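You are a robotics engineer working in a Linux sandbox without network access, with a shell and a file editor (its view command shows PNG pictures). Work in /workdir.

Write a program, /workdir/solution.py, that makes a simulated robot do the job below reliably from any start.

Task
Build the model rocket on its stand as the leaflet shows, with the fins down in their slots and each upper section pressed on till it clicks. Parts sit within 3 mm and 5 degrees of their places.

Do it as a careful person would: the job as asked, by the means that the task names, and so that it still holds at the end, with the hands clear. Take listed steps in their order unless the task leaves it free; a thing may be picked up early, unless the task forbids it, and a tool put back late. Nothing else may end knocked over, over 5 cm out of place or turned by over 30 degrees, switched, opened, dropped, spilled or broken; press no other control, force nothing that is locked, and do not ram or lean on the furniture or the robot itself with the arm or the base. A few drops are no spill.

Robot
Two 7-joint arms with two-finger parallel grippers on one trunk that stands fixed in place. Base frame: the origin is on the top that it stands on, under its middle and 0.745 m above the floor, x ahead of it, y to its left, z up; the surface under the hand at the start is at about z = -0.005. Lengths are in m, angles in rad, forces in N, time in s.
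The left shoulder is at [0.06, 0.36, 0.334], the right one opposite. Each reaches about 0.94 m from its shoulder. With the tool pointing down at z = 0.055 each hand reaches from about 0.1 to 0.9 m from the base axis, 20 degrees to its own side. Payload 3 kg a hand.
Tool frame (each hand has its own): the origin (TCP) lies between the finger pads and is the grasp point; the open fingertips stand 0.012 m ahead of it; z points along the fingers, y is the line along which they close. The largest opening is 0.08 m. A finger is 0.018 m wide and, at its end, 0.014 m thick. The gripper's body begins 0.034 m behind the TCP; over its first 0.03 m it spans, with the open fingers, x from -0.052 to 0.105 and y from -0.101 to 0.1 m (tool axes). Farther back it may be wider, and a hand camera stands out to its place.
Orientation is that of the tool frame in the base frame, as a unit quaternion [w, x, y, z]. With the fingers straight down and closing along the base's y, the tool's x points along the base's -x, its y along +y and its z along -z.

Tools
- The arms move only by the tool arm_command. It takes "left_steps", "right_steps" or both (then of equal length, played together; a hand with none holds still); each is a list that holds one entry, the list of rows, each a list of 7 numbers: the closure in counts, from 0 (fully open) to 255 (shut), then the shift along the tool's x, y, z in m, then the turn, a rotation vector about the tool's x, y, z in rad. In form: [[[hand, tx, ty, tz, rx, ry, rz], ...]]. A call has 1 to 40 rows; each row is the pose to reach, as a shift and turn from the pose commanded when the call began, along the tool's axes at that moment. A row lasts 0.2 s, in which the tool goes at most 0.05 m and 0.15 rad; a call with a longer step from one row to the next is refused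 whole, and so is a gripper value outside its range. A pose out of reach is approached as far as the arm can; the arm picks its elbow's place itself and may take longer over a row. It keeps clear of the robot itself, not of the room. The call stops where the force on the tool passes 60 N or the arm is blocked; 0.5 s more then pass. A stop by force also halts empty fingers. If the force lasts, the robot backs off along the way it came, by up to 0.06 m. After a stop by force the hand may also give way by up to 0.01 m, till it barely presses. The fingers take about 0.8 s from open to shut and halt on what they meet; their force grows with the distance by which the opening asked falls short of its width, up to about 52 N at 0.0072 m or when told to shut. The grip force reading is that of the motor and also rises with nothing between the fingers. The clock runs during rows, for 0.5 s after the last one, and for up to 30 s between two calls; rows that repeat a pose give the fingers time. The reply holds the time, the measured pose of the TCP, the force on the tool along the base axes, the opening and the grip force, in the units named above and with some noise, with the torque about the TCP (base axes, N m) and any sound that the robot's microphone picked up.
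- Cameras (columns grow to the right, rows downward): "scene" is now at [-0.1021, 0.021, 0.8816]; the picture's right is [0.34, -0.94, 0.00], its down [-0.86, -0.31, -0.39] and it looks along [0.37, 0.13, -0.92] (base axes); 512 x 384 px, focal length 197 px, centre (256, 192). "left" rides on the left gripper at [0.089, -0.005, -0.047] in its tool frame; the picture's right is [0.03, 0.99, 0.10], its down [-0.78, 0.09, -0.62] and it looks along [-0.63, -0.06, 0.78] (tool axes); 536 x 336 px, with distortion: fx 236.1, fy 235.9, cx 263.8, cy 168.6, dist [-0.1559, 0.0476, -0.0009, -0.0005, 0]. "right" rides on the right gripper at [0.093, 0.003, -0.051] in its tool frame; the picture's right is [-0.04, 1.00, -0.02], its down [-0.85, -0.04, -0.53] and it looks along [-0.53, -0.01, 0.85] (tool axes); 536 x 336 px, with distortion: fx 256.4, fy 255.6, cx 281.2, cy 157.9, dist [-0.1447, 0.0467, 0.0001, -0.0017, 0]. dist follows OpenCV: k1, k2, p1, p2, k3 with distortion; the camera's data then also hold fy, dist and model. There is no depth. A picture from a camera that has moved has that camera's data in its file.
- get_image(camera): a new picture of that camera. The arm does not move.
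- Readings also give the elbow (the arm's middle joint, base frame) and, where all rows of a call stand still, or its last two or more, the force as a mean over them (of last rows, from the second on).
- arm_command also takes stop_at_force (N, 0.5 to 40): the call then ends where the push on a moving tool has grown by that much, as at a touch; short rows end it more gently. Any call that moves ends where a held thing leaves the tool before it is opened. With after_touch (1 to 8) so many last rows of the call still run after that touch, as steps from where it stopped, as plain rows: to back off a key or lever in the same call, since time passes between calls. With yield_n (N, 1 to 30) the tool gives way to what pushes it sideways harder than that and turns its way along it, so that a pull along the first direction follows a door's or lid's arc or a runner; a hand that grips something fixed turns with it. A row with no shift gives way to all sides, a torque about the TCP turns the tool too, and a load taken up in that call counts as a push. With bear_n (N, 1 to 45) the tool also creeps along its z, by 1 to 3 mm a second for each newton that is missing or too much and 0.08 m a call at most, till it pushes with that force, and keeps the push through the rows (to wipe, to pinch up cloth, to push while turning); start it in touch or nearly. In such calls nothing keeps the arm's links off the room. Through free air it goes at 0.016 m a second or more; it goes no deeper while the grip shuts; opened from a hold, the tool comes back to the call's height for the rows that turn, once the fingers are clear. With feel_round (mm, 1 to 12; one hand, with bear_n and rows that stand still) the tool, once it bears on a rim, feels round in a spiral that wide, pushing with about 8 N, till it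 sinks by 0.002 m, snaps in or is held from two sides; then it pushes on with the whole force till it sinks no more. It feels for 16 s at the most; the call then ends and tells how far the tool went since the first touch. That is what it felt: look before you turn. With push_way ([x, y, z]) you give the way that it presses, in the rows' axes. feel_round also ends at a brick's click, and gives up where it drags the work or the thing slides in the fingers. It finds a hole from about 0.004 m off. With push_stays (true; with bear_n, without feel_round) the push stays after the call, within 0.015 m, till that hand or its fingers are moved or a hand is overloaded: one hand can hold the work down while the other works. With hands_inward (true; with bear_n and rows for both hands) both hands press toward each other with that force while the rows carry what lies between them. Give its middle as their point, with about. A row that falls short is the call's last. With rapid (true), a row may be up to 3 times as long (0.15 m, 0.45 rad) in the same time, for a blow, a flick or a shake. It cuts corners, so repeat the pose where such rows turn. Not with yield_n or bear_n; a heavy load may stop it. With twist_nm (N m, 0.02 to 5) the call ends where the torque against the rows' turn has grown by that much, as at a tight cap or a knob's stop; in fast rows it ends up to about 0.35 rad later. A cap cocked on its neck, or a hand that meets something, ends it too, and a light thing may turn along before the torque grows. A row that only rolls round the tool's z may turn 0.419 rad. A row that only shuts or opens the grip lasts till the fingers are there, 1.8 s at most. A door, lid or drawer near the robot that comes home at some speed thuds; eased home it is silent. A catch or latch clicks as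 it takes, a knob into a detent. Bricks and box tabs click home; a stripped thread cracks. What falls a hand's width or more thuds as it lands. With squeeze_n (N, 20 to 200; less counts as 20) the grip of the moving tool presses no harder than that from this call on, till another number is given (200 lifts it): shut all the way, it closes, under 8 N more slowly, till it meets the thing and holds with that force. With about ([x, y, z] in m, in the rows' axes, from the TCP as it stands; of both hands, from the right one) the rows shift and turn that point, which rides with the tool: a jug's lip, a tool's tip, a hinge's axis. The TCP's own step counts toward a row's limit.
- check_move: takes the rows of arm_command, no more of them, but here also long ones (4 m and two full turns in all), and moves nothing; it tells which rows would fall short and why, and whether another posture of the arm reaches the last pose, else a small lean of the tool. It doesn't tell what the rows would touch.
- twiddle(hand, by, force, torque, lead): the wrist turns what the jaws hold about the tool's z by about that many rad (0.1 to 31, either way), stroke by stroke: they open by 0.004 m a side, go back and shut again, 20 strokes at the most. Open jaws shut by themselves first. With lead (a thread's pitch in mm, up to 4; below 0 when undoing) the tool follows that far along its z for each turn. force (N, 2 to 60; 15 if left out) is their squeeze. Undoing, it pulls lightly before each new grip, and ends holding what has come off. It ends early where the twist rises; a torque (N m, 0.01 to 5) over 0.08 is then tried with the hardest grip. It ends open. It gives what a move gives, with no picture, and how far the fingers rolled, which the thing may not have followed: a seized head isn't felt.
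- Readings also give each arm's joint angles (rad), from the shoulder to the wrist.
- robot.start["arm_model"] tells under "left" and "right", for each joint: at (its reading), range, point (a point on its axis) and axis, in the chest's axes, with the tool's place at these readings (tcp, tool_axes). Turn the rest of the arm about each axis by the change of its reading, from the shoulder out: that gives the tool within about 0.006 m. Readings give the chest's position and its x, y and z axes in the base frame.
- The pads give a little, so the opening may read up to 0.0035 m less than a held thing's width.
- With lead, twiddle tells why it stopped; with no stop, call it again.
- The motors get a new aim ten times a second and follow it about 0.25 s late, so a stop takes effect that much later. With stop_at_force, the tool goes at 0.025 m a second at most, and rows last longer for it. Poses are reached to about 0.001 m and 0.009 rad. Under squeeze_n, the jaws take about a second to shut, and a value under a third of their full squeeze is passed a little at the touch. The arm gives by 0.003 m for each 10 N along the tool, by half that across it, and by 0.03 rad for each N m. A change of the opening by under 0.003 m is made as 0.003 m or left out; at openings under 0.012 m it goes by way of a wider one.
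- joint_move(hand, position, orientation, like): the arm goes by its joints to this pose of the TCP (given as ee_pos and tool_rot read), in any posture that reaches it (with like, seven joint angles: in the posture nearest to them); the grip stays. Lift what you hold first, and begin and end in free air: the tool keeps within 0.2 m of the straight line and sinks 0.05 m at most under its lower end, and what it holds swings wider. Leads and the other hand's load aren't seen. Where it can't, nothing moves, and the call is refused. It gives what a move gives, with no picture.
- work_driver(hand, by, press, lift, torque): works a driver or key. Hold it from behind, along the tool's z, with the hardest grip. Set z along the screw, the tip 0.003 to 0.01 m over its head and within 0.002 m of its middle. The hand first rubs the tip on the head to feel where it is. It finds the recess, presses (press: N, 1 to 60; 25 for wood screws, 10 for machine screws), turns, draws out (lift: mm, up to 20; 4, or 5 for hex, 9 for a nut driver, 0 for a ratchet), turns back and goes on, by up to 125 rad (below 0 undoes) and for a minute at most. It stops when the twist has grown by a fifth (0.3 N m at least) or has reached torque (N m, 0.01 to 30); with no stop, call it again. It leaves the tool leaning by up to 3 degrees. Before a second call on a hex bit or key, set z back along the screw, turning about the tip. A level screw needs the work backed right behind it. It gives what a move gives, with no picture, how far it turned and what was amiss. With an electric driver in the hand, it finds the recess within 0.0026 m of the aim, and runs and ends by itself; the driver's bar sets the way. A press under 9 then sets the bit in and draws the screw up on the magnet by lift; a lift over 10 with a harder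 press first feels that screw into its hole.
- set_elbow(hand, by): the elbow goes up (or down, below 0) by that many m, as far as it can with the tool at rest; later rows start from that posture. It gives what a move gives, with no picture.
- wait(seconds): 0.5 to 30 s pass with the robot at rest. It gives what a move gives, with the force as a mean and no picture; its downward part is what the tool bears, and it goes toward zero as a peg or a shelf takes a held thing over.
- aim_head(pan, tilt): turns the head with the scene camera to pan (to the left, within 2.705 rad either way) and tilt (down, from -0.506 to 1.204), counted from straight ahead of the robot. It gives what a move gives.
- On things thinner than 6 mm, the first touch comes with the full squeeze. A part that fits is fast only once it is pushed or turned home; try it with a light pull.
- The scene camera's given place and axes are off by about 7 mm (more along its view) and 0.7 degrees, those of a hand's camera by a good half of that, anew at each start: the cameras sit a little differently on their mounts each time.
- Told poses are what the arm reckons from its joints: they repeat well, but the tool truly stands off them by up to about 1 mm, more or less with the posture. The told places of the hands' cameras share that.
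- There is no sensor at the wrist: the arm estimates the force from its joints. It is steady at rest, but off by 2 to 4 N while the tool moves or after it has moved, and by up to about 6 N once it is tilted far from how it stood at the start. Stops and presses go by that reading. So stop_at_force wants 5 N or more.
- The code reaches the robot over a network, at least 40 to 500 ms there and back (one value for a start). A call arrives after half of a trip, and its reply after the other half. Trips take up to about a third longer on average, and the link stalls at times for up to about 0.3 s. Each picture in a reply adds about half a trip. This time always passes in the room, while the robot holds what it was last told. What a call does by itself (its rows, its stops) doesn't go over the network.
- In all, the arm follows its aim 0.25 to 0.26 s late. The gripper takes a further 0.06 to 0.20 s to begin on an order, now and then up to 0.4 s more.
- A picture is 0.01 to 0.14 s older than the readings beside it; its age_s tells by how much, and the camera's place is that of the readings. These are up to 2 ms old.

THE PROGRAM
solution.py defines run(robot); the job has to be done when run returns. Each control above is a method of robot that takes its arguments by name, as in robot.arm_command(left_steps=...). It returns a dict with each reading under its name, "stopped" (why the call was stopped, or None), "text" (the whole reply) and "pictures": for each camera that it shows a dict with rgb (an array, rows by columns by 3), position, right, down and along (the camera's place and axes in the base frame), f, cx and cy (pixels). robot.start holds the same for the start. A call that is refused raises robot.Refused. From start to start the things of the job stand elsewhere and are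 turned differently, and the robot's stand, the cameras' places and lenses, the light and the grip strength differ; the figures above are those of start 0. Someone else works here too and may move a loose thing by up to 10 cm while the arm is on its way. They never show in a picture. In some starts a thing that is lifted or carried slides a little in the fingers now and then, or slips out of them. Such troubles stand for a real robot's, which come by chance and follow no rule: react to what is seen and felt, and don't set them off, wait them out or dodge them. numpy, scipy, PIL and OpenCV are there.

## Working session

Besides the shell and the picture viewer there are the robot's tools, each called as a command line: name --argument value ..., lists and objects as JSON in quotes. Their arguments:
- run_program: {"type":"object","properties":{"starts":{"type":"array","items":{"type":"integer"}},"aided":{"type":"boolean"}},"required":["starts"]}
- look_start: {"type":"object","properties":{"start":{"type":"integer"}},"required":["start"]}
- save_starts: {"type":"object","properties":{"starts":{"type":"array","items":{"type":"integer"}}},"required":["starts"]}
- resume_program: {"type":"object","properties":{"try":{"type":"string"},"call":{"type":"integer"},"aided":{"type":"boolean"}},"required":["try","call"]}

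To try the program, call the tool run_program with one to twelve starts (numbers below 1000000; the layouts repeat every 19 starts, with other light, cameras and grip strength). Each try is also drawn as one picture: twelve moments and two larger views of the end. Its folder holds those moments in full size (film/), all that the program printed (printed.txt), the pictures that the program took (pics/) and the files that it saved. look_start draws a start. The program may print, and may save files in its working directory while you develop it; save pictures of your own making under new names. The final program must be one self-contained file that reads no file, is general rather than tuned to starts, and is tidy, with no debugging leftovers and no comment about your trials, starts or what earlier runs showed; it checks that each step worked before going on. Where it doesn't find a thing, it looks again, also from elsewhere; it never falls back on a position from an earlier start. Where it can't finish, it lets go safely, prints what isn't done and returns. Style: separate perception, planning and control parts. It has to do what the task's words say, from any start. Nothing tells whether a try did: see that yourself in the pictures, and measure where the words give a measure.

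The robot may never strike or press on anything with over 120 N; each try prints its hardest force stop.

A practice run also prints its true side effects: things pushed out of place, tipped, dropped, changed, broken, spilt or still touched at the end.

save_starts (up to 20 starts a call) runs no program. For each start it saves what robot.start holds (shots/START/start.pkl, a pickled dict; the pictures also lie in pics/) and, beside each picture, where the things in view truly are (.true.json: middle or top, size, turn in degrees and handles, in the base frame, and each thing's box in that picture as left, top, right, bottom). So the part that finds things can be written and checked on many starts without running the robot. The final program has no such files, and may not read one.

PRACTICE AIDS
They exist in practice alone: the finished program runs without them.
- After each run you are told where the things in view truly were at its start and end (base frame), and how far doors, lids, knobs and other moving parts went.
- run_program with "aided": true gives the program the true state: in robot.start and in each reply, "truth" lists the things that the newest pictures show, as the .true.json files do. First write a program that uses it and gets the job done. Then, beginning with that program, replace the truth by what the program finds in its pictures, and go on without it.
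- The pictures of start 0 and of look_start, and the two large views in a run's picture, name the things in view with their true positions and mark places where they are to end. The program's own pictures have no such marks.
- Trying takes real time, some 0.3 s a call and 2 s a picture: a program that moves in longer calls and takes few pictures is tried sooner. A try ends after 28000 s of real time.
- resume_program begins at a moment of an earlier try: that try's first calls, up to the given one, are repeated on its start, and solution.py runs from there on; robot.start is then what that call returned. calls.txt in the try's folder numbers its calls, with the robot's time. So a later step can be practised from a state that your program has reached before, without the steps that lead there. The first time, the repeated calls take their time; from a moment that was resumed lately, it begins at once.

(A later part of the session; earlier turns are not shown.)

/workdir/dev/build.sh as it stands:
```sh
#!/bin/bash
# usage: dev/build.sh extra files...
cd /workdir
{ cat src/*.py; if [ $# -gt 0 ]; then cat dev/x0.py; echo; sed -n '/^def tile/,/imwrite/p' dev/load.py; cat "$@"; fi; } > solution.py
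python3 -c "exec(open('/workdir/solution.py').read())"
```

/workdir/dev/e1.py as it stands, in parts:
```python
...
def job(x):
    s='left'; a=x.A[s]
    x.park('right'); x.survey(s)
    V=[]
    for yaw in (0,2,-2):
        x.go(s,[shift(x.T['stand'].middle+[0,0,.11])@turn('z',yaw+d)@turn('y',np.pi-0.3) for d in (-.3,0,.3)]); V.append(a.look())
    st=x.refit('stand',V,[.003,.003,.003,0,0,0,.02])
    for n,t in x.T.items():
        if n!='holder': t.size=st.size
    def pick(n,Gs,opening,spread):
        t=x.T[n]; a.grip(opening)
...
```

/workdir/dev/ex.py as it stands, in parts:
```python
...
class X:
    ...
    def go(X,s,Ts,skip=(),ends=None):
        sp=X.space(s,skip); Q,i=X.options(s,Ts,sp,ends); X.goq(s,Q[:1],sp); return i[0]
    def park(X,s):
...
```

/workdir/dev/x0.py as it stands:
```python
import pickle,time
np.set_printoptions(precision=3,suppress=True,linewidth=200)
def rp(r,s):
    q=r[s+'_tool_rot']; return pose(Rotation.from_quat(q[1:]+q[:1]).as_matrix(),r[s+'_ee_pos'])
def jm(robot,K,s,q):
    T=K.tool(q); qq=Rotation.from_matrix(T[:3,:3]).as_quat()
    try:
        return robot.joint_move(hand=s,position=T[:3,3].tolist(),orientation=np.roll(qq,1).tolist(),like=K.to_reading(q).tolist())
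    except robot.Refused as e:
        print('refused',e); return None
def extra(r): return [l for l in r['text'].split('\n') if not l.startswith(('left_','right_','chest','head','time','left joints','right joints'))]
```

View /workdir/start0/pics/000_scene.png

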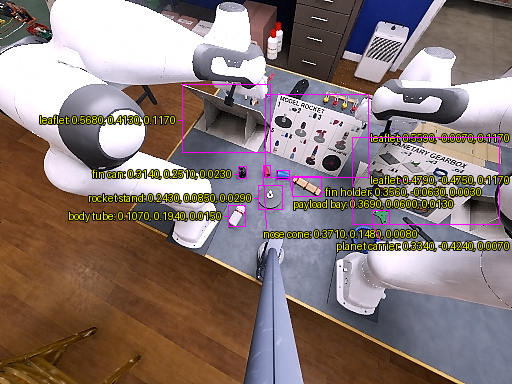

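```bash
cd /workdir && ls shots/0 shots/0/pics; python3 - <<'E'
import json,glob
for s in range(19):
    T={}
    for f in glob.glob(f'shots/{s}/pics/*.true.json')+glob.glob(f'shots/{s}/*.true.json'):
        d=json.load(open(f)); d=d if isinstance(d,list) else d.get('things',d)
        for t in d: T.setdefault(t['name'],{})[tuple(round(x,2) for x in t['centre'][:2])]=t
    print(s,' '.join(f"{k.split()[-1]}{list(v)[0] if k!='leaflet' else list(v)}" for k,v in T.items() if k in('rocket stand','fin can','body tube','payload bay','nose cone','fin holder','leaflet')))
E
```

```text
shots/0:
pics
start.pkl

shots/0/pics:
000_left.json
000_left.png
000_left.true.json
000_right.json
000_right.png
000_right.true.json
000_scene.json
000_scene.png
000_scene.true.json
0 stand(0.24, 0.09) can(0.31, 0.25) tube(0.11, 0.19) bay(0.37, 0.06) cone(0.37, 0.15) leaflet[(0.57, 0.41), (0.56, -0.01), (0.48, -0.47)] holder(0.36, -0.06)
1 stand(0.25, 0.54) can(0.29, 0.75) tube(0.53, 0.64) bay(0.42, 0.54) cone(0.5, 0.5) leaflet[(0.55, -0.06), (0.65, 0.38)] holder(0.43, 0.35)
2 stand(0.21, 0.24) can(0.29, -0.19) tube(0.42, 0.06) bay(0.3, -0.03) cone(0.23, -0.11) leaflet[(0.6, 0.26), (0.62, -0.17), (0.61, -0.61)] holder(0.31, -0.29)
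3 stand(0.17, 0.11) can(0.37, 0.12) tube(0.35, -0.0) bay(0.18, -0.13) cone(0.34, 0.26) leaflet[(0.64, 0.26), (0.56, -0.17), (0.43, -0.59)] holder(0.28, -0.16)
4 stand(0.18, -0.06) can(0.31, 0.23) tube(0.41, 0.02) bay(0.33, 0.12) cone(0.17, 0.14) leaflet[(0.61, -0.03), (0.67, -0.47), (0.54, 0.41)] holder(0.36, -0.14)
5 stand(0.15, -0.12) can(0.28, 0.21) tube(0.18, 0.04) bay(0.41, -0.0) cone(0.36, 0.09) leaflet[(0.61, -0.1), (0.67, -0.54)]
6 stand(0.28, 0.05) can(0.11, -0.12) tube(0.03, 0.19) bay(0.11, 0.21) cone(0.2, -0.09) leaflet[(0.54, -0.0), (0.77, -0.39), (0.32, 0.38)] holder(0.29, -0.17)
7 stand(0.17, 0.13) can(0.1, -0.03) tube(0.37, 0.22) bay(0.39, 0.04) cone(0.25, 0.29) leaflet[(0.6, -0.04), (0.55, 0.41), (0.57, -0.48)] holder(0.32, -0.11)
8 stand(0.15, -0.05) can(0.15, 0.25) tube(0.33, -0.02) bay(0.26, 0.15) cone(0.37, 0.07) leaflet[(0.6, -0.04), (0.68, -0.48), (0.51, 0.39)] holder(0.24, -0.2)
9 stand(0.2, 0.11) can(0.09, -0.08) tube(0.39, 0.09) bay(0.24, 0.25) cone(0.28, -0.04) leaflet[(0.47, 0.42), (0.61, 0.02), (0.66, -0.42)] holder(0.34, -0.17)
10 stand(0.15, -0.15) can(0.23, 0.1) tube(0.12, 0.1) bay(0.25, 0.26) cone(0.08, 0.23) leaflet[(0.63, -0.45), (0.5, -0.04)]
11 stand(0.09, -0.2) can(0.13, 0.12) tube(0.38, 0.05) bay(0.27, 0.15) cone(0.22, 0.07) leaflet[(0.55, -0.21), (0.56, -0.64), (0.56, 0.24)] holder(0.33, -0.18)
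12 stand(0.28, -0.0) can(0.15, 0.07) tube(0.39, 0.3) bay(0.24, 0.28) cone(0.36, 0.17) leaflet[(0.64, 0.28), (0.53, -0.15)]
13 stand(0.17, -0.24) can(0.24, 0.12) tube(0.06, 0.17) bay(0.38, -0.03) cone(0.16, -0.03) leaflet[(0.56, -0.09), (0.62, -0.53)] holder(0.28, -0.12)
14 stand(0.2, 0.04) can(0.18, 0.18) tube(0.28, 0.23) bay(0.34, 0.04) cone(0.28, 0.32) leaflet[(0.55, 0.0), (0.69, -0.42), (0.5, 0.44)]
15 stand(0.12, -0.12) can(0.34, 0.12) tube(0.26, 0.23) bay(0.28, -0.01) cone(0.16, 0.06) leaflet[(0.57, -0.08), (0.58, -0.52)] holder(0.31, -0.18)
16 stand(0.22, -0.05) can(0.09, -0.2) tube(0.44, -0.06) bay(0.19, 0.13) cone(0.11, 0.09) leaflet[(0.63, -0.04), (0.7, -0.51), (0.48, 0.36)]
17 stand(0.25, -0.03) can(0.17, -0.24) tube(0.4, 0.12) bay(0.33, -0.28) cone(0.23, 0.24) leaflet[(0.42, -0.66), (0.5, -0.24), (0.6, 0.19)] holder(0.26, -0.24)
18 stand(0.38, -0.07) can(0.26, 0.17) tube(0.39, 0.17) bay(0.4, 0.07) cone(0.22, 0.08) leaflet[(0.5, -0.64), (0.65, 0.23), (0.57, -0.2)] holder(0.23, -0.23)
```

```bash
cd /workdir && sed -i "s/s='left'; a=x.A\[s\]/s='right'; a=x.A[s]/; s/x.park('right'); x.survey(s)/x.park('left'); x.robot.aim_head(pan=0.0,tilt=1.15); x.truth('scene',False); x.survey(s)/" dev/e1.py && sed -i "s/X.goq(s,Q\[:1\],sp); return i\[0\]/print('   go',len(Q),sp.clearance(Q[:1]),X.A[s].kin.slack(Q[:1])); X.goq(s,Q[:1],sp); return i[0]/" dev/ex.py && dev/build.sh dev/ex.py dev/e1.py
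```

```text
(no output)
```

run_program --starts '[0,4]' --aided true

```text
start 0: the program ran to its end; ended at 340 s after 305 calls; force stops 0; side effects: none; picture: runs/011_start0/film.png
truly, at the start (base frame, m): rocket stand middle [0.243, 0.085, 0.029], turned -99.0 degrees; fin can middle [0.314, 0.251, 0.023], turned 119.0 degrees; rocket fin middle [0.368, -0.014, 0.021], turned -15.0 degrees; body tube middle [0.107, 0.194, 0.015], turned -9.0 degrees; payload bay middle [0.369, 0.06, 0.013], turned -77.0 degrees; nose cone middle [0.371, 0.148, 0.008], turned 31.0 degrees; leaflet middle [0.568, 0.413, 0.117], turned 85.0 degrees; leaflet middle [0.559, -0.007, 0.117], turned -94.0 degrees; leaflet middle [0.479, -0.475, 0.117], turned -95.0 degrees; deck nut middle [0.731, -0.201, 0.002], turned 125.0 degrees; fin holder middle [0.356, -0.063, 0.003], turned -105.0 degrees; deck nut middle [0.81, -0.222, 0.002], turned 63.0 degrees; planet carrier middle [0.334, -0.424, 0.007], turned -124.0 degrees; flight camera middle [0.779, 0.348, 0.006], turned 16.0 degrees
truly, at the end (base frame, m): rocket stand middle [0.243, 0.085, 0.029], turned -99.0 degrees; rocket fin middle [0.184, 0.238, 0.014], turned 121.0 degrees; body tube middle [0.244, 0.086, 0.118], turned 64.0 degrees; payload bay middle [0.244, 0.086, 0.182], turned -24.0 degrees; nose cone middle [0.244, 0.086, 0.233], turned -31.0 degrees; fin holder middle [0.356, -0.063, 0.003], turned -105.0 degrees; leaflet middle [0.559, -0.007, 0.117], turned -94.0 degrees

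start 4: the program crashed; ended at 25 s after 20 calls; force stops 0; side effects: none; picture: runs/011_start4/film.png
truly, at the start (base frame, m): rocket stand middle [0.177, -0.059, 0.03], turned -62.0 degrees; fin can middle [0.312, 0.226, 0.023], turned -29.0 degrees; rocket fin middle [0.347, -0.092, 0.022], turned 16.0 degrees; rocket fin middle [0.365, -0.136, 0.022], turned 17.0 degrees; rocket fin middle [0.379, -0.183, 0.022], turned 15.0 degrees; body tube middle [0.407, 0.017, 0.015], turned 87.0 degrees; payload bay middle [0.333, 0.119, 0.013], turned 31.0 degrees; nose cone middle [0.165, 0.144, 0.008], turned 177.0 degrees; leaflet middle [0.609, -0.032, 0.13], turned -82.0 degrees; planet carrier middle [0.479, -0.345, 0.006], turned -129.0 degrees; ring gear middle [0.355, -0.42, 0.008], turned -82.0 degrees; leaflet middle [0.668, -0.468, 0.13], turned -82.0 degrees; leaflet middle [0.544, 0.406, 0.13], turned 99.0 degrees; fin holder middle [0.362, -0.138, 0.002], turned -74.0 degrees; quadcopter frame middle [0.877, 0.238, 0.01], turned 86.0 degrees; gearbox base middle [0.361, -0.628, 0.024], turned -80.0 degrees
truly, at the end (base frame, m): rocket stand middle [0.177, -0.059, 0.03], turned -62.0 degrees; fin can middle [0.312, 0.226, 0.023], turned -29.0 degrees; rocket fin middle [0.347, -0.092, 0.022], turned 16.0 degrees; rocket fin middle [0.365, -0.136, 0.022], turned 17.0 degrees; rocket fin middle [0.379, -0.183, 0.022], turned 15.0 degrees; body tube middle [0.407, 0.017, 0.015], turned 87.0 degrees; payload bay middle [0.333, 0.119, 0.013], turned 31.0 degrees; nose cone middle [0.165, 0.144, 0.008], turned 177.0 degrees; fin holder middle [0.362, -0.138, 0.002], turned -74.0 degrees; leaflet middle [0.609, -0.032,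 0.13], turned -82.0 degrees
                                                                                                                                                                                                                                                                                                                                                                                                                                                                                                                                                                                                                                                                                                                                                                                                                                                                                                                                                                                                                                                                                                                                                                                                                                                                                                                                                                                                                                                                                                                                      
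Traceback (most recent call last):
  File "solution.py", line 1453, in run
    try: job(x)
         ~~~^^^
  File "solution.py", line 1460, in job
    x.go(s,[shift(x.T['stand'].middle+[0,0,.11])@turn('z',yaw+d)@turn('y',np.pi-0.3) for d in (-.3,0,.3)]); V.append(a.look())
    ~~~~^^^^^^^^^^^^^^^^^^^^^^^^^^^^^^^^^^^^^^^^^^^^^^^^^^^^^^^^^^^^^^^^^^^^^^^^^^^^^^^^^^^^^^^^^^^^^^^^^^
  File "solution.py", line 1427, in go
    sp=X.space(s,skip); Q,i=X.options(s,Ts,sp,ends); print('   go',len(Q),sp.clearance(Q[:1]),X.A[s].kin.slack(Q[:1])); X.goq(s,Q[:1],sp); return i[0]
                                                                                                                        ~~~~~^^^^^^^^^^^^
  File "solution.py", line 1420, in goq
    raise Trouble('no way')
<run_path>.Trouble: no way
```

```bash
cd /workdir && cut -c1-260 runs/011_start0/printed.txt | sed 's/  */ /g'
```

```text
 go 54 [0.04] [1.189]
 go 56 [0.04] [1.189]
 go 27 [0.04] [0.947]
 go 39 [0.04] [1.152]
 go 80 [0.04] [0.506]
 go 80 [0.04] [0.518]
 go 47 [0.04] [0.595]
 fit stand [0.56 0.45 0.71] [-0. -0. -0.] size 0.9511 support [0.69]
 go 109 [0.039] [0.785]
jm t42.1 err [-0.4 -0.01 0.03 -2.44 1.44 1.27] F [-0.6 0.2 -0.5] w 0.0699 0.0 None []
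mv t44.7 err [ 0.4 0.21 0.23 -1.94 -0.5 1.27] F [ 0.1 -0.7 0. ] w 0.0699 0.0 None []
rest t45.8 err [-0. 0.11 0.13 -1.94 -0.5 -6.97] F [ 0. -0.3 -0.4] w 0.0699 0.1 None []
 fit can [-0.07 0.53 0.57] [-0. 0. -0.35] size 0.9511 support [0.66]
at t47.4 err [-0.13 -0.23 -0.34 -2.43 1.44 -0.81] F [0.7 0.2 0.6] w 0.0699 0.0 None []
again t48.2 err [-0.23 -0.23 0.06 4.37 -0.95 5.5 ] F [ 0.6 0.5 -0.3] w 0.0699 0.2 None []
shut t49.8 err [-0.23 -0.23 -0.14 3.88 0.99 5.5 ] F [ 0.4 0.4 -0.4] w 0.04 52.2 None []
lift t51.2 F [ 0.2 -0.1 -1.3] w 0.04 51.5 None []
 fit can [-0.22 -0.1 -0.34] [-0.03 0.37 -0.04] size 0.9511 support [0.57]
 go 278 [0.007] [0.634]
 fit stand [-0.32 0.32 0.09] [ 0.05 0.03 -0.01] size 0.9511 support [0.69]
above t60.5 err [ 0.58 -0.29 42.37 5.22 -0.26 0.43] F [ 0.3 0.4 -0.8] w 0.04 52.6 None []
above t61.3 err [-0.62 -0.19 42.07 -5.48 0.98 0.4 ] F [-0.2 0.6 -0.8] w 0.04 52.1 None []
 fit can [0.06 0.03 0.04] [ 0. -0.01 0.03] size 0.9511 support [0.52]
down t64.0 err [-0.12 -0.09 34.37 2.77 1.15 0.43] F [ 0.8 -0.3 -1.2] w 0.04 52.3 None []
down t65.2 err [-0.02 -0.09 30.47 2.77 1.15 0.43] F [ 1. -0.2 -1.2] w 0.04 52.0 None []
down t69.2 err [0.48 0.11 0.87 2.77 1.15 0.43] F [ 0.5 -0.6 0.8] w 0.04 52.4 stopped in row 17 (right hand): the force on the tool changed by as much as was asked; the commanded pose now lies on the row's line, as far along as the tool got ["stopped in row 17
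rest t70.3 err [0.58 0.11 0.87 2.77 1.15 0.43] F [ 0.3 -0.1 0.4] w 0.04 52.0 None []
 truth [('tand', [0.243, 0.085, 0.029], -99.0, 0), (' can', [0.244, 0.086, 0.053], 120.0, 0)]
open t71.8 err [ 0.48 0.21 0.87 -3.55 1.51 0.41] F [ 0.5 -0.1 0. ] w 0.0599 0.2 None []
 fit can [ 0.69 -0.15 0.92] [-0.11 0.18 0.15] size 0.9511 support [0.69]
 truth [('tand', [0.243, 0.085, 0.029], -99.0, 0), (' can', [0.244, 0.085, 0.053], 120.0, 0)]
 go 26 [0.036] [0.64]
jm t81.6 err [-0.2 -0.59 -0.45 -3.6 2. -3.53] F [ 0.8 0.3 -0.3] w 0.03 0.1 None []
mv t84.1 err [ 0.52 0.37 0.48 0.51 1.46 -1.85] F [ 1.1 -0.2 0.3] w 0.03 0.1 None []
rest t85.2 err [ 0.52 0.47 0.38 -1.47 1.72 -1.7 ] F [1.1 0. 0. ] w 0.03 0.1 None []
 fit fin0 [-0.11 -0.17 0.27] [-0.14 0.02 0.3 ] size 0.9511 support [0.72]
at t87.0 err [ 0.15 -0.59 -0.41 0.69 -6.73 3.11] F [ 0.4 -0.5 0.7] w 0.03 0.1 None []
again t87.8 err [-0.65 0.81 0.89 1.71 1.18 3.18] F [0.8 0.1 0.6] w 0.03 0.1 None []
shut t89.0 err [-0.35 0.51 0.49 1.71 1.18 3.18] F [ 1. -0.5 0. ] w 0.0033 52.1 None []
lift t90.4 F [ 0.7 -1. 0. ] w 0.0033 52.0 None []
 fit fin0 [-0.5 0.17 0.41] [-0.76 0.28 -0.01] size 0.9511 support [0.86]
 go 27 [-0.001] [0.821]
 fit can [-0.15 0.02 0.19] [ 0.22 -0.15 -0.03] size 0.9511 support [0.66]
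above t101.3 err [ 0.42 0.22 53.35 -1.9 -1.36 0.06] F [ 0.4 0.6 -0.2] w 0.0033 52.8 None []
above t102.0 err [ 0.32 0.02 53.45 -1.9 -1.36 0.06] F [ 0.4 0.8 -0.2] w 0.0033 51.9 None []
 fit fin0 [ 0.26 -0.87 0.71] [-0.15 -0.5 0.05] size 0.9511 support [0.9]
down t104.9 err [-0.88 0.72 50.45 -1.9 -1.36 0.06] F [0.2 1.1 0. ] w 0.0033 52.5 stopped in row 4 (right hand): the force on the tool changed by as much as was asked; the commanded pose now lies on the row's line, as far along as the tool got ["stopped in r
rest t106.0 err [-0.88 0.72 50.45 -1.9 -1.36 0.06] F [0.3 0.9 0. ] w 0.0033 52.0 None []
 truth [('tand', [0.243, 0.085, 0.029], -99.0, 0), (' can', [0.244, 0.085, 0.053], 120.0, 0), (' fin', [0.243, 0.121, 0.101], 91.0, 1)]
open t107.3 err [-0.88 0.72 50.45 -1.9 -1.36 0.06] F [ 0.5 1.1 -0.6] w 0.0233 0.2 None []
 fit fin0 [-0. -0. -0.] [-0. -0. -0.] size 0.9511 support [-0.07]
 truth [('tand', [0.243, 0.085, 0.029], -99.0, 0), (' can', [0.244, 0.085, 0.053], 120.0, 0)]
 go 31 [0.04] [0.52]
jm t114.0 err [-0.1 -0.49 -0.05 5. 2.73 2.08] F [ 1.2 -0.9 0.3] w 0.0303 0.0 None []
mv t116.4 err [-0.28 0.07 -0.32 -3.17 1.8 2.66] F [-0.3 0.4 -0.6] w 0.0303 0.2 None []
rest t117.5 err [ 0.02 0.27 -0.12 -5.15 2.06 2.81] F [-0.1 0.3 -0.6] w 0.0303 0.1 None []
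 fit fin1 [ 0.32 -0.38 0.09] [-0.08 -0.1 0.32] size 0.9511 support [0.73]
at t119.3 err [-0.13 -0.17 0.13 -4.76 -4.1 -2.79] F [ 0.1 -0.7 -0.6] w 0.0303 0.0 None []
again t120.1 err [ 0.17 -0.37 0.33 7.11 -5.63 -3.67] F [ 0.5 -0.4 -1.1] w 0.0303 0.0 None []
shut t121.5 err [ 0.07 -0.37 0.23 7.11 -5.63 -3.67] F [ 0.6 -0.5 -0.7] w 0.003 51.8 None []
lift t122.7 F [-0.4 -1. -0.6] w 0.0033 52.0 None []
 fit fin1 [-0.14 -0.11 0.55] [-0.44 0.21 0.09] size 0.9511 support [0.84]
 go 26 [-0.002] [0.516]
 fit can [ 0.12 -0.19 0.09] [-0.1 0.13 -0.33] size 0.9511 support [0.66]
above t137.7 err [-0.08 0.35 53.46 5.2 5.08 -0.6 ] F [0.1 0.7 0.5] w 0.0033 52.4 None []
above t138.5 err [ 0.62 -0.55 53.56 -0.85 -2.72 -3.16] F [ 0.2 0.6 -0.1] w 0.0033 51.9 None []
 fit fin1 [0.57 0.59 0.62] [ 0.36 0.18 -0. ] size 0.9511 support [0.91]
down t141.2 err [-0.28 0.25 46.46 4.9 -3.35 5.47] F [-0.3 -0.2 -1.1] w 0.0033 52.2 None []
down t142.4 err [-0.08 0.35 41.96 -0.59 3.55 -1.02] F [-0.1 -0.5 -0.8] w 0.0033 51.9 None []
down t147.8 err [ 0.12 -0.05 -0.44 -0.44 3.58 -2.95] F [-1.1 0. 1.4] w 0.0033 52.2 stopped in row 23 (right hand): the force on the tool changed by as much as was asked; the commanded pose now lies on the row's line, as far along as the tool got ["stopped 
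rest t148.8 err [ 0.12 -0.05 -0.44 -0.44 3.58 -2.95] F [-1.1 0.1 0.8] w 0.0033 52.2 None []
 truth [('tand', [0.243, 0.085, 0.029], -99.0, 0), (' can', [0.244, 0.085, 0.053], 121.0, 0)]
open t150.2 err [ 0.12 -0.05 -0.44 -0.44 3.58 -2.95] F [-1.2 0.3 0.7] w 0.0233 0.1 None []
 fit fin1 [ 0.22 0.26 -0.22] [ 0.05 0.01 -0.23] size 0.9511 support [0.89]
 truth [('tand', [0.243, 0.085, 0.029], -99.0, 0), (' can', [0.244, 0.085, 0.053], 121.0, 0), (' fin', [0.213, 0.068, 0.05], -150.0, 1)]
 go 36 [0.04] [0.454]
jm t158.6 err [ 0. -0.29 -0.15 2.5 -0.96 2.19] F [ 0.2 0.6 -0.6] w 0.0303 0.0 None []
mv t161.1 err [-0.08 -0.23 -0.02 -2.03 -0.21 -5.68] F [ 1. -0.1 -0.6] w 0.0303 0.1 None []
rest t162.1 err [-0.08 -0.03 -0.02 -4.01 0.05 -5.53] F [ 1.1 -0.3 -0.7] w 0.0303 0.1 None []
 fit fin2 [-0.23 -0.2 0.9 ] [ 0.1 -0. -0.36] size 0.9511 support [0.7]
at t164.0 err [-0.04 0.02 -0.42 2.26 -0.96 2.13] F [ 0.6 0.4 -0.2] w 0.0303 0.0 None []
again t164.8 err [-0.34 0.42 0.58 2.26 -0.96 2.13] F [ 0.6 0.7 -0.4] w 0.0303 0.1 None []
shut t166.2 err [-0.34 0.42 0.58 2.26 -0.96 2.13] F [ 0.8 0.8 -0.4] w 0.0033 52.1 None []
lift t167.6 F [-0.3 -0.3 0.5] w 0.0033 52.1 None []
 fit fin2 [-0.07 0.39 0.27] [-0.76 0.13 -0.05] size 0.9511 support [0.86]
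 go 21 [-0.002] [0.624]
 fit can [-0.46 0.16 -0.27] [ 0.04 -0.08 0.76] size 0.9511 support [0.57]
above t177.9 err [-0.29 -0.26 54.01 -1.59 0.72 1.04] F [0.9 0.9 1. ] w 0.0033 52.0 None []
above t178.7 err [ 0.41 0.94 53.61 -0.16 -1.71 0.84] F [0.4 0.3 0.7] w 0.0033 52.3 None []
 fit fin2 [-0.13 -0.11 0.14] [-0.33 0.11 0.01] size 0.9511 support [0.82]
down t181.4 err [ 0.91 0.34 50.91 2.27 -0.29 0.75] F [ 0.4 -0.1 0.7] w 0.0033 51.9 stopped in row 4 (right hand): the force on the tool changed by as much as was asked; the commanded pose now lies on the row's line, as far along as the tool got ["stopped i
rest t182.5 err [ 0.11 0.14 50.81 2.27 -0.29 0.75] F [ 0.5 -0.4 0.6] w 0.0033 51.7 None []
 truth [('tand', [0.243, 0.085, 0.029], -99.0, 0), (' can', [0.244, 0.085, 0.053], 121.0, 0), (' fin', [0.213, 0.068, 0.05], -150.0, 1), (' fin', [0.275, 0.068, 0.101], -29.0, 0)]
open t183.8 err [ 0.11 0.24 50.81 2.27 -0.29 0.75] F [ 0.4 -0.3 0.7] w 0.0233 0.1 None []
 fit fin2 [ 0.06 0.12 -0.84] [ 0.02 -0.01 -0.15] size 0.9511 support [0.92]
 truth [('tand', [0.243, 0.085, 0.029], -99.0, 0), (' can', [0.244, 0.086, 0.053], 121.0, 0), (' fin', [0.213, 0.068, 0.05], -150.0, 1), (' fin', [0.274, 0.068, 0.05], -29.0, 1)]
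 go 19 [0.026] [0.811]
jm t191.5 err [-0.34 -0.3 -0.22 4.84 1.49 4.54] F [ 1.9 -1. 0.2] w 0.0703 0.1 None []
mv t193.9 err [ 0.13 0.24 0.47 1.74 -0.2 1.16] F [1.2 0.2 0.1] w 0.0703 0.1 None []
rest t195.0 err [-0.07 0.24 0.07 -0.19 -0.05 1.68] F [ 1. -0.1 0.2] w 0.0703 0.0 None []
 fit tube [-0.21 0.2 0.19] [0.07 0.48 0.37] size 0.9511 support [0.86]
at t196.8 err [ 3.83 -0.23 5.93 -0.87 -0.26 -4.83] F [ 1.6 -1. -0.4] w 0.0703 0.1 None ["right hand out of reach, approached as far as the arm can: row 5 (row 5: the arm would meet the robot's body; short by 0.007 m and 0.0 rad)"]
again t197.7 err [ 3.83 -0.23 6.23 -0.87 -0.26 -4.83] F [ 1.7 -1. -0.4] w 0.0703 0.1 None ["right hand out of reach, approached as far as the arm can: row 1 (row 1: the arm would meet the robot's body; short by 0.007 m and 0.0 rad)"]
shut t199.1 err [ 3.83 -0.23 6.13 -0.87 -0.26 -4.83] F [ 1.6 -0.8 -0.5] w 0.0392 52.2 None []
lift t200.3 F [ 0.7 -1.1 0.1] w 0.0392 52.1 None []
 fit tube [ 0.11 0.46 -1.04] [-0.17 -1.18 -0.16] size 0.9511 support [0.88]
 go 235 [0.033] [0.598]
 fit can [ 0.23 -0.12 0.27] [-0.12 -0.03 0.03] size 0.9511 support [0.65]
above t214.9 err [-0.33 -0.05 13.34 2.04 3.37 6.42] F [ 3.9 1.6 -1.7] w 0.0392 52.0 None []
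above t215.8 err [-0.83 0.15 14.94 -5.84 3.72 -2.62] F [ 3.8 1.8 -1.8] w 0.0392 52.0 None []
 fit tube [-0.04 -0.08 -0. ] [-0.17 0.02 -0. ] size 0.9511 support [0.75]
down t218.5 err [ 0.07 -0.25 7.84 3.01 -4.64 -4.47] F [ 3.8 1.8 -0.5] w 0.0392 51.9 None []
down t219.7 err [-0.03 -0.25 2.54 3.27 -4.22 5.5 ] F [ 4.3 1.9 -0.2] w 0.0392 51.5 None []
down t221.0 err [ 0.47 0.25 0.94 -2.25 4.91 0.91] F [2.8 1.4 0.7] w 0.0392 52.8 stopped in row 3 (right hand): the force on the tool changed by as much as was asked; the commanded pose now lies on the row's line, as far along as the tool got ["stopped in r
rest t222.1 err [ 0.47 0.25 0.94 -2.25 4.91 0.91] F [2.9 1. 0.5] w 0.0392 51.6 None []
 truth [('tand', [0.243, 0.085, 0.029], -99.0, 0), (' can', [0.244, 0.086, 0.053], 120.0, 0), (' fin', [0.274, 0.068, 0.05], -30.0, 1), ('tube', [0.244, 0.085, 0.118], 60.0, 0)]
press 15 t224.2 err [ 0.67 0.65 0.84 -9.22 8.06 0.49] F [2.7 1.3 0.6] w 0.0392 52.0 stopped in row 7 (right hand): the force on the tool changed by as much as was asked; the commanded pose now lies on the row's line, as far along as the tool got ["stopped 
 truth [('tand', [0.243, 0.085, 0.029], -99.0, 0), (' can', [0.244, 0.086, 0.053], 120.0, 0), (' fin', [0.274, 0.068, 0.05], -30.0, 1), ('tube', [0.244, 0.086, 0.118], 60.0, 0)]
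press 15 t226.3 err [ 0.37 -0.15 1.04 -0.76 7.78 1.07] F [ 3.5 1.6 -0.2] w 0.0392 51.6 stopped in row 7 (right hand): the force on the tool changed by as much as was asked; the commanded pose now lies on the row's line, as far along as the tool got ["stopp
 truth [('tand', [0.243, 0.085, 0.029], -99.0, 0), (' can', [0.244, 0.086, 0.053], 120.0, 0), (' fin', [0.274, 0.068, 0.05], -30.0, 1), ('tube', [0.244, 0.085, 0.118], 60.0, 1)]
press 15 t228.4 err [ 0.17 0.25 1.04 -0.76 7.78 1.07] F [ 3.7 1.9 -0.4] w 0.0392 52.2 stopped in row 7 (right hand): the force on the tool changed by as much as was asked; the commanded pose now lies on the row's line, as far along as the tool got ["stopp
 truth [('tand', [0.243, 0.085, 0.029], -99.0, 0), (' can', [0.244, 0.086, 0.053], 120.0, 0), (' fin', [0.274, 0.068, 0.05], -30.0, 1), ('tube', [0.244, 0.085, 0.118], 60.0, 1)]
open t229.8 err [-0.13 -1.05 0.74 -0.76 7.78 1.07] F [ 3.4 2.1 -1.8] w 0.0592 0.0 None []
 fit tube [-0.32 -0.61 1.48] [ 0.03 -0.26 -0.09] size 0.9511 support [0.74]
 truth [('tand', [0.243, 0.085, 0.029], -99.0, 0), (' can', [0.244, 0.086, 0.053], 120.0, 0), (' fin', [0.213, 0.068, 0.05], -150.0, 1), (' fin', [0.274, 0.068, 0.05], -30.0, 1), ('tube', [0.244, 0.085, 0.118], 60.0, 0)]
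 go 20 [-0.008] [0.705]
jm t241.3 err [-0.31 -0.81 -0.17 -0.85 -2.28 -3.27] F [-0.5 -1.2 1.3] w 0.0699 0.1 None []
mv t243.9 err [ 0.3 0.21 -0.28 0.2 4.2 0.28] F [ 0.7 -0.7 0.3] w 0.0699 0.0 None []
rest t245.0 err [ 0.5 0.11 -0.18 0.2 4.2 0.28] F [ 0.6 -0.5 0.2] w 0.0699 0.0 None []
 fit bay [0.2 0.9 0.57] [0.15 0.03 0.26] size 0.9511 support [0.86]
at t246.6 err [-0.15 0.45 0.33 -3.05 -2.18 -0.14] F [-0.2 -1.1 1.1] w 0.0699 0.0 None []
again t247.4 err [-0.75 -0.05 0.13 5.66 -3.45 -2.47] F [ 0.3 -1.7 1.1] w 0.0699 0.1 None []
shut t249.5 err [-0.65 -0.25 0.03 5.66 -3.45 -2.47] F [ 0. -1.7 1.4] w 0.0392 51.4 None []
lift t250.8 F [-0.2 -0.5 0.1] w 0.0392 51.7 None []
 fit bay [-0.38 -1.07 -0.7 ] [-0.46 -0.12 0.07] size 0.9511 support [0.73]
 go 254 [-0.007] [0.624]
 fit tube [ 0.33 0.51 -0.29] [-0.05 0.26 -0.05] size 0.9511 support [0.81]
above t267.2 err [ 0.12 0.21 13.67 -0.17 3.35 2.93] F [ 0.5 -1.6 2.4] w 0.0392 51.5 None []
above t268.0 err [ 0.12 -0.19 14.87 -0.58 1.04 -5.02] F [ 0.5 -2.1 2.4] w 0.0392 50.9 None []
 fit bay [ 0.75 -0.41 1.58] [-0.5 -0.8 0. ] size 0.9511 support [0.6]
down t270.7 err [-0.08 0.21 7.87 -0.61 1.71 2.66] F [ 0.4 -1.2 2. ] w 0.0392 51.7 None []
down t271.9 err [ 0.12 0.01 2.57 0.38 -7.77 0.39] F [ 1.3 -0.3 3.3] w 0.0392 51.7 None []
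down t273.1 err [-0.08 0.41 2.17 3.98 3.34 -2.23] F [ 1.9 -0.2 6.1] w 0.0392 51.6 stopped in row 3 (right hand): the force on the tool changed by as much as was asked; the commanded pose now lies on the row's line, as far along as the tool got ["stopped i
rest t274.2 err [-0.08 0.41 2.17 3.98 3.34 -2.23] F [ 1.8 -0.2 6.3] w 0.0392 51.5 None []
 truth [('tand', [0.243, 0.085, 0.029], -99.0, 0), (' can', [0.244, 0.086, 0.053], 120.0, 0), (' fin', [0.213, 0.068, 0.05], -150.0, 1), (' fin', [0.274, 0.068, 0.05], -30.0, 1), ('tube', [0.244, 0.086, 0.118], 59.0, 0), (' bay', [0.242, 0.087, 0.184], -31.0
press 15 t276.3 err [-0.48 0.51 2.17 5.62 2.9 -3.25] F [ 1.9 -0.6 6.5] w 0.0392 51.4 stopped in row 7 (right hand): the force on the tool changed by as much as was asked; the commanded pose now lies on the row's line, as far along as the tool got ["stopp
 truth [('tand', [0.243, 0.085, 0.029], -99.0, 0), (' can', [0.244, 0.086, 0.053], 120.0, 0), (' fin', [0.213, 0.068, 0.05], -150.0, 1), (' fin', [0.274, 0.068, 0.05], -30.0, 1), ('tube', [0.244, 0.086, 0.118], 59.0, 0), (' bay', [0.242, 0.087, 0.184], -31.0
press 15 t278.4 err [-0.08 0.51 1.97 10.99 10.7 1.86] F [ 0.8 -1.3 7.9] w 0.0392 51.5 stopped in row 7 (right hand): the force on the tool changed by as much as was asked; the commanded pose now lies on the row's line, as far along as the tool got ["stopp
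 truth [('tand', [0.243, 0.085, 0.029], -99.0, 0), (' can', [0.244, 0.086, 0.053], 120.0, 0), (' fin', [0.213, 0.068, 0.05], -150.0, 1), (' fin', [0.274, 0.068, 0.05], -30.0, 1), ('tube', [0.244, 0.086, 0.118], 59.0, 0), (' bay', [0.243, 0.086, 0.184], -31.0
press 15 t280.6 err [-0.18 0.51 2.07 2.5 2.64 3.54] F [ 0.5 -1.5 7.2] w 0.0392 51.0 stopped in row 8 (right hand): the force on the tool changed by as much as was asked; the commanded pose now lies on the row's line, as far along as the tool got ["stopp
 truth [('tand', [0.243, 0.085, 0.029], -99.0, 0), (' can', [0.244, 0.086, 0.053], 120.0, 0), (' fin', [0.213, 0.068, 0.05], -150.0, 1), (' fin', [0.274, 0.068, 0.05], -30.0, 1), ('tube', [0.244, 0.086, 0.118], 59.0, 0), (' bay', [0.242, 0.087, 0.184], -31.0
open t283.0 err [-0.08 0.31 2.37 0.86 3.08 4.57] F [ 0.3 -1.9 1.2] w 0.0592 0.1 None []
 fit bay [ 0.3 -0.24 1.42] [-0.09 -0.08 0.01] size 0.9511 support [0.82]
 truth [('tand', [0.243, 0.085, 0.029], -99.0, 0), (' can', [0.244, 0.086, 0.053], 120.0, 0), (' fin', [0.213, 0.068, 0.05], -150.0, 1), (' fin', [0.274, 0.068, 0.05], -30.0, 1), ('tube', [0.244, 0.085, 0.118], 61.0, 0), (' bay', [0.244, 0.085, 0.183], -27.0
 go 19 [0.014] [1.005]
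jm t300.1 err [-0.08 -0.1 -0.05 -2.63 3.41 1.14] F [1.8 0.8 0.2] w 0.0703 0.0 None []
mv t302.5 err [-0.6 -0.4 -0.26 -1.39 -4.77 -4.74] F [ 1.2 1. -0.1] w 0.0703 0.0 None []
rest t303.6 err [-0.7 -0.3 -0.36 -3.29 -5.3 -4.42] F [ 1.1 1.1 -0.2] w 0.0703 0.1 None []
 fit cone [-0.66 0.59 0.46] [ 0.49 -0.84 -0.68] size 0.9511 support [0.88]
at t305.2 err [0.51 0.02 0.75 3.07 0.85 7.39] F [1.2 0.3 0.6] w 0.0703 0.1 None []
again t306.0 err [ 0.41 -0.48 -0.45 3.62 0.35 -3.48] F [1.5 0.5 0.6] w 0.0703 0.1 None []
shut t307.4 err [-0.29 -0.08 -0.25 3.62 0.35 -3.48] F [1.8 0.2 0.3] w 0.0296 51.7 None []
lift t308.6 F [ 0.6 0.2 -0.5] w 0.0296 52.4 None []
 fit cone [ 0.06 0.24 -0.26] [ 0.02 -0.03 -0.04] size 0.9511 support [0.87]
 go 237 [-0.002] [0.749]
 fit bay [-0.45 0.26 0.32] [0.05 0.06 0.01] size 0.9511 support [0.77]
above t322.1 err [-0.11 0.12 12.19 1.42 0.07 0.57] F [ 1.6 -0.4 2.5] w 0.0296 52.1 None []
above t322.9 err [-0.11 0.02 12.99 -7.43 -0.48 -0.4 ] F [ 2. -1.1 2.1] w 0.0296 52.2 None []
 fit cone [ 0.6 -0.27 -0.81] [ 0.47 0.97 -0.01] size 0.9511 support [0.69]
down t325.5 err [-0.31 0.12 5.49 1.42 0.07 0.57] F [ 2.5 -0.8 1.9] w 0.0296 52.3 None []
down t326.8 err [ 1.09 0.42 2.09 0.7 -2.65 0.67] F [ 1.5 -1.3 6. ] w 0.0296 51.7 None []
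down t327.9 err [ 0.59 0.22 2.19 -0.42 -0.7 2.15] F [ 1.2 -1.7 6. ] w 0.0296 51.7 stopped in row 3 (right hand): the force on the tool changed by as much as was asked; the commanded pose now lies on the row's line, as far along as the tool got ["stopped i
rest t329.0 err [ 0.59 0.22 2.09 0.7 -2.65 0.67] F [ 0.9 -1.4 5.8] w 0.0296 51.9 None []
 truth [('tand', [0.243, 0.085, 0.029], -99.0, 0), (' can', [0.244, 0.086, 0.053], 120.0, 0), ('tube', [0.244, 0.085, 0.118], 62.0, 0), (' bay', [0.244, 0.085, 0.183], -26.0, 0), ('cone', [0.245, 0.085, 0.235], -31.0, 2)]
press 15 t331.3 err [ 1.09 0.82 1.99 6.53 -2.55 1.69] F [ 0.9 -1.5 7. ] w 0.0296 52.0 stopped in row 8 (right hand): the force on the tool changed by as much as was asked; the commanded pose now lies on the row's line, as far along as the tool got ["stopp
 truth [('tand', [0.243, 0.085, 0.029], -99.0, 0), (' can', [0.244, 0.086, 0.053], 120.0, 0), ('tube', [0.244, 0.086, 0.118], 62.0, 0), (' bay', [0.244, 0.086, 0.183], -26.0, 1), ('cone', [0.246, 0.085, 0.235], -31.0, 2)]
press 15 t333.8 err [ 1.39 -0.28 1.09 4.85 2.06 0.82] F [ 1.6 -1.1 4.2] w 0.0296 51.8 stopped in row 9 (right hand): the force on the tool changed by as much as was asked; the commanded pose now lies on the row's line, as far along as the tool got ['heard
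 truth [('tand', [0.243, 0.085, 0.029], -99.0, 0), (' can', [0.244, 0.086, 0.053], 120.0, 0), ('tube', [0.244, 0.085, 0.118], 63.0, 1), (' bay', [0.245, 0.085, 0.182], -25.0, 1), ('cone', [0.246, 0.085, 0.234], -31.0, 2)]
press 15 t335.9 err [1.89 0.12 0.99 9.1 0.92 0. ] F [ 1.6 -1.2 5.3] w 0.0296 51.8 stopped in row 7 (right hand): the force on the tool changed by as much as was asked; the commanded pose now lies on the row's line, as far along as the tool got ["stopped in 
 truth [('tand', [0.243, 0.085, 0.029], -99.0, 0), (' can', [0.244, 0.086, 0.053], 120.0, 0), ('tube', [0.244, 0.086, 0.118], 64.0, 1), (' bay', [0.245, 0.086, 0.182], -25.0, 1), ('cone', [0.247, 0.085, 0.234], -31.0, 2)]
open t337.4 err [ 0.99 0.32 0.09 -0.11 0.47 1.75] F [ 2.4 -0.6 2.2] w 0.0496 0.1 None []
 fit cone [-0.15 0.3 0.71] [ 0.01 0.02 -0.03] size 0.9511 support [0.95]
 truth [('tand', [0.243, 0.085, 0.029], -99.0, 0), (' can', [0.244, 0.086, 0.053], 120.0, 0), ('tube', [0.244, 0.086, 0.118], 64.0, 0), (' bay', [0.244, 0.086, 0.182], -24.0, 0), ('cone', [0.244, 0.086, 0.233], -31.0, 0)]
 
```

View /workdir/runs/011_start0/film.png

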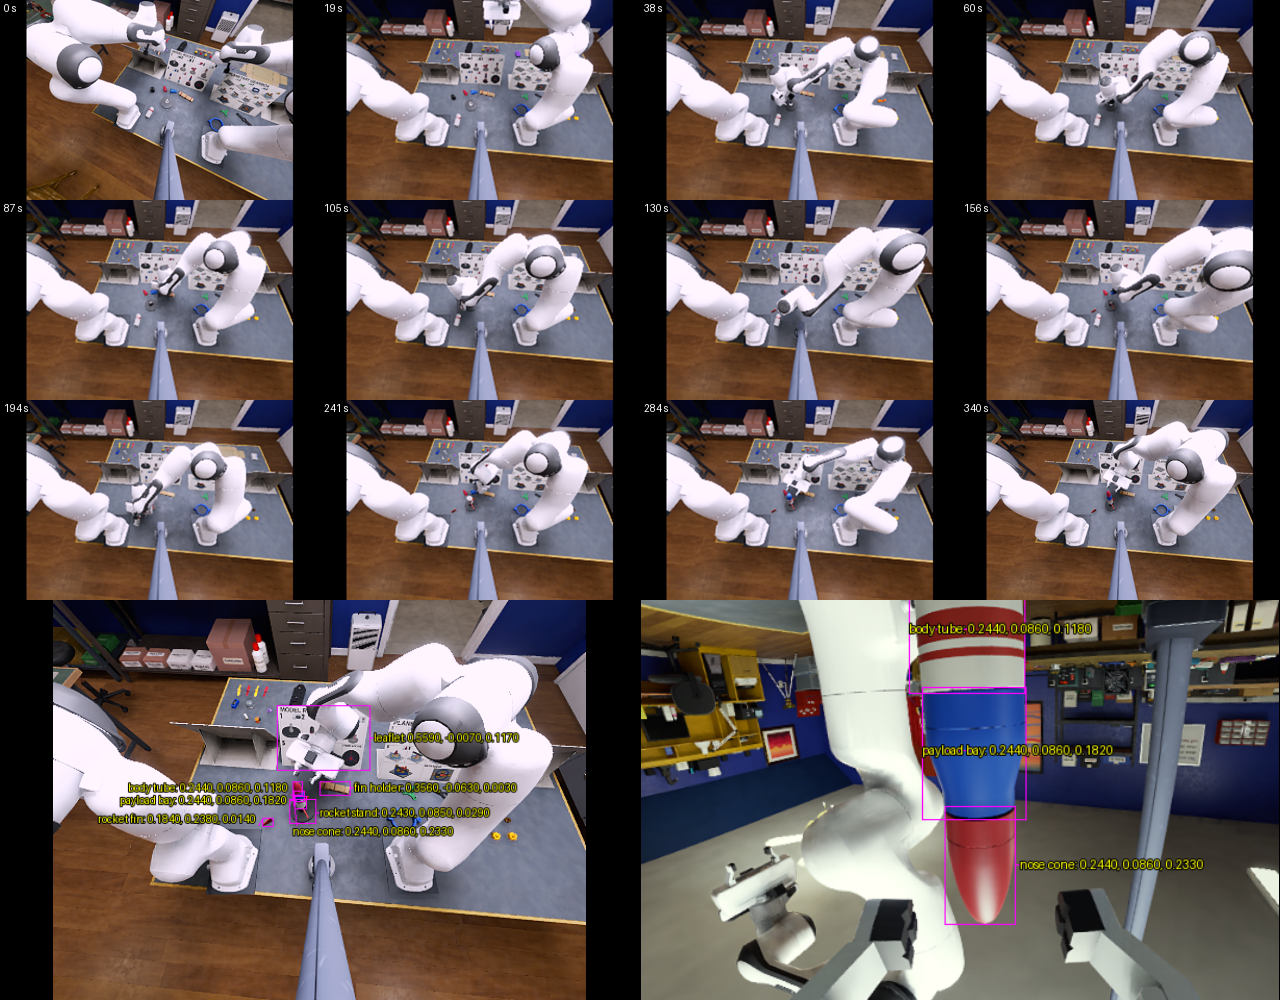

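```bash
cd /workdir && grep -n "heard" runs/011_start0/printed.txt | cut -c250-900; sed -n '180,215p' runs/011_start0/calls.txt | cut -c1-260; sed -n '75,100p' runs/011_start0/calls.txt | cut -c1-200; tail -5 runs/011_start0/calls.txt | cut -c1-200; ls runs/011_start0
```

```text
ool got ['heard: snap', "stopped in row 9 (right hand): the force on the tool changed by as much as was asked; the commanded pose now lies on the row's line, as far along as t"]
180 200.3 s arm_command
181 201.3 s wait
182 201.4 s get_image
183 203.1 s joint_move
184 205.6 s joint_move
185 209.2 s joint_move
186 210.2 s arm_command
187 211.2 s wait
188 211.3 s get_image
189 212.6 s arm_command
190 213.7 s wait
191 213.8 s get_image
192 214.9 s arm_command
193 215.8 s arm_command
194 216.9 s wait
195 217.0 s get_image
196 218.5 s arm_command
197 219.7 s arm_command
198 221.0 s arm_command
199 222.1 s wait
200 222.2 s get_image
201 224.2 s arm_command
202 224.3 s get_image
203 226.3 s arm_command
204 226.4 s get_image
205 228.4 s arm_command
206 228.5 s get_image
207 229.8 s arm_command
208 231.2 s arm_command
209 232.4 s wait
210 232.5 s get_image
211 232.7 s get_image
212 234.0 s arm_command
213 236.2 s joint_move
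214 238.7 s joint_move
215 241.3 s joint_move
75 90.4 s arm_command
76 91.5 s wait
77 91.6 s get_image
78 93.6 s joint_move
79 95.5 s joint_move
80 96.5 s arm_command
81 97.6 s wait
82 97.7 s get_image
83 98.9 s arm_command
84 100.0 s wait
85 100.1 s get_image
86 101.3 s arm_command
87 102.0 s arm_command
88 103.2 s wait
89 103.2 s get_image
90 104.9 s arm_command
91 106.0 s wait
92 106.1 s get_image
93 107.3 s arm_command
94 108.7 s arm_command
95 109.8 s wait
96 109.9 s get_image
97 110.1 s get_image
98 111.3 s arm_command
99 114.0 s joint_move
100 115.0 s wait
301 337.4 s arm_command
302 338.6 s arm_command
303 339.7 s wait
304 339.8 s get_image
305 340.0 s get_image
calls.txt
film
film.png
fit0.png
fit1.png
fit2.png
fit3.png
fit4.png
pics
printed.txt
solution.py
```

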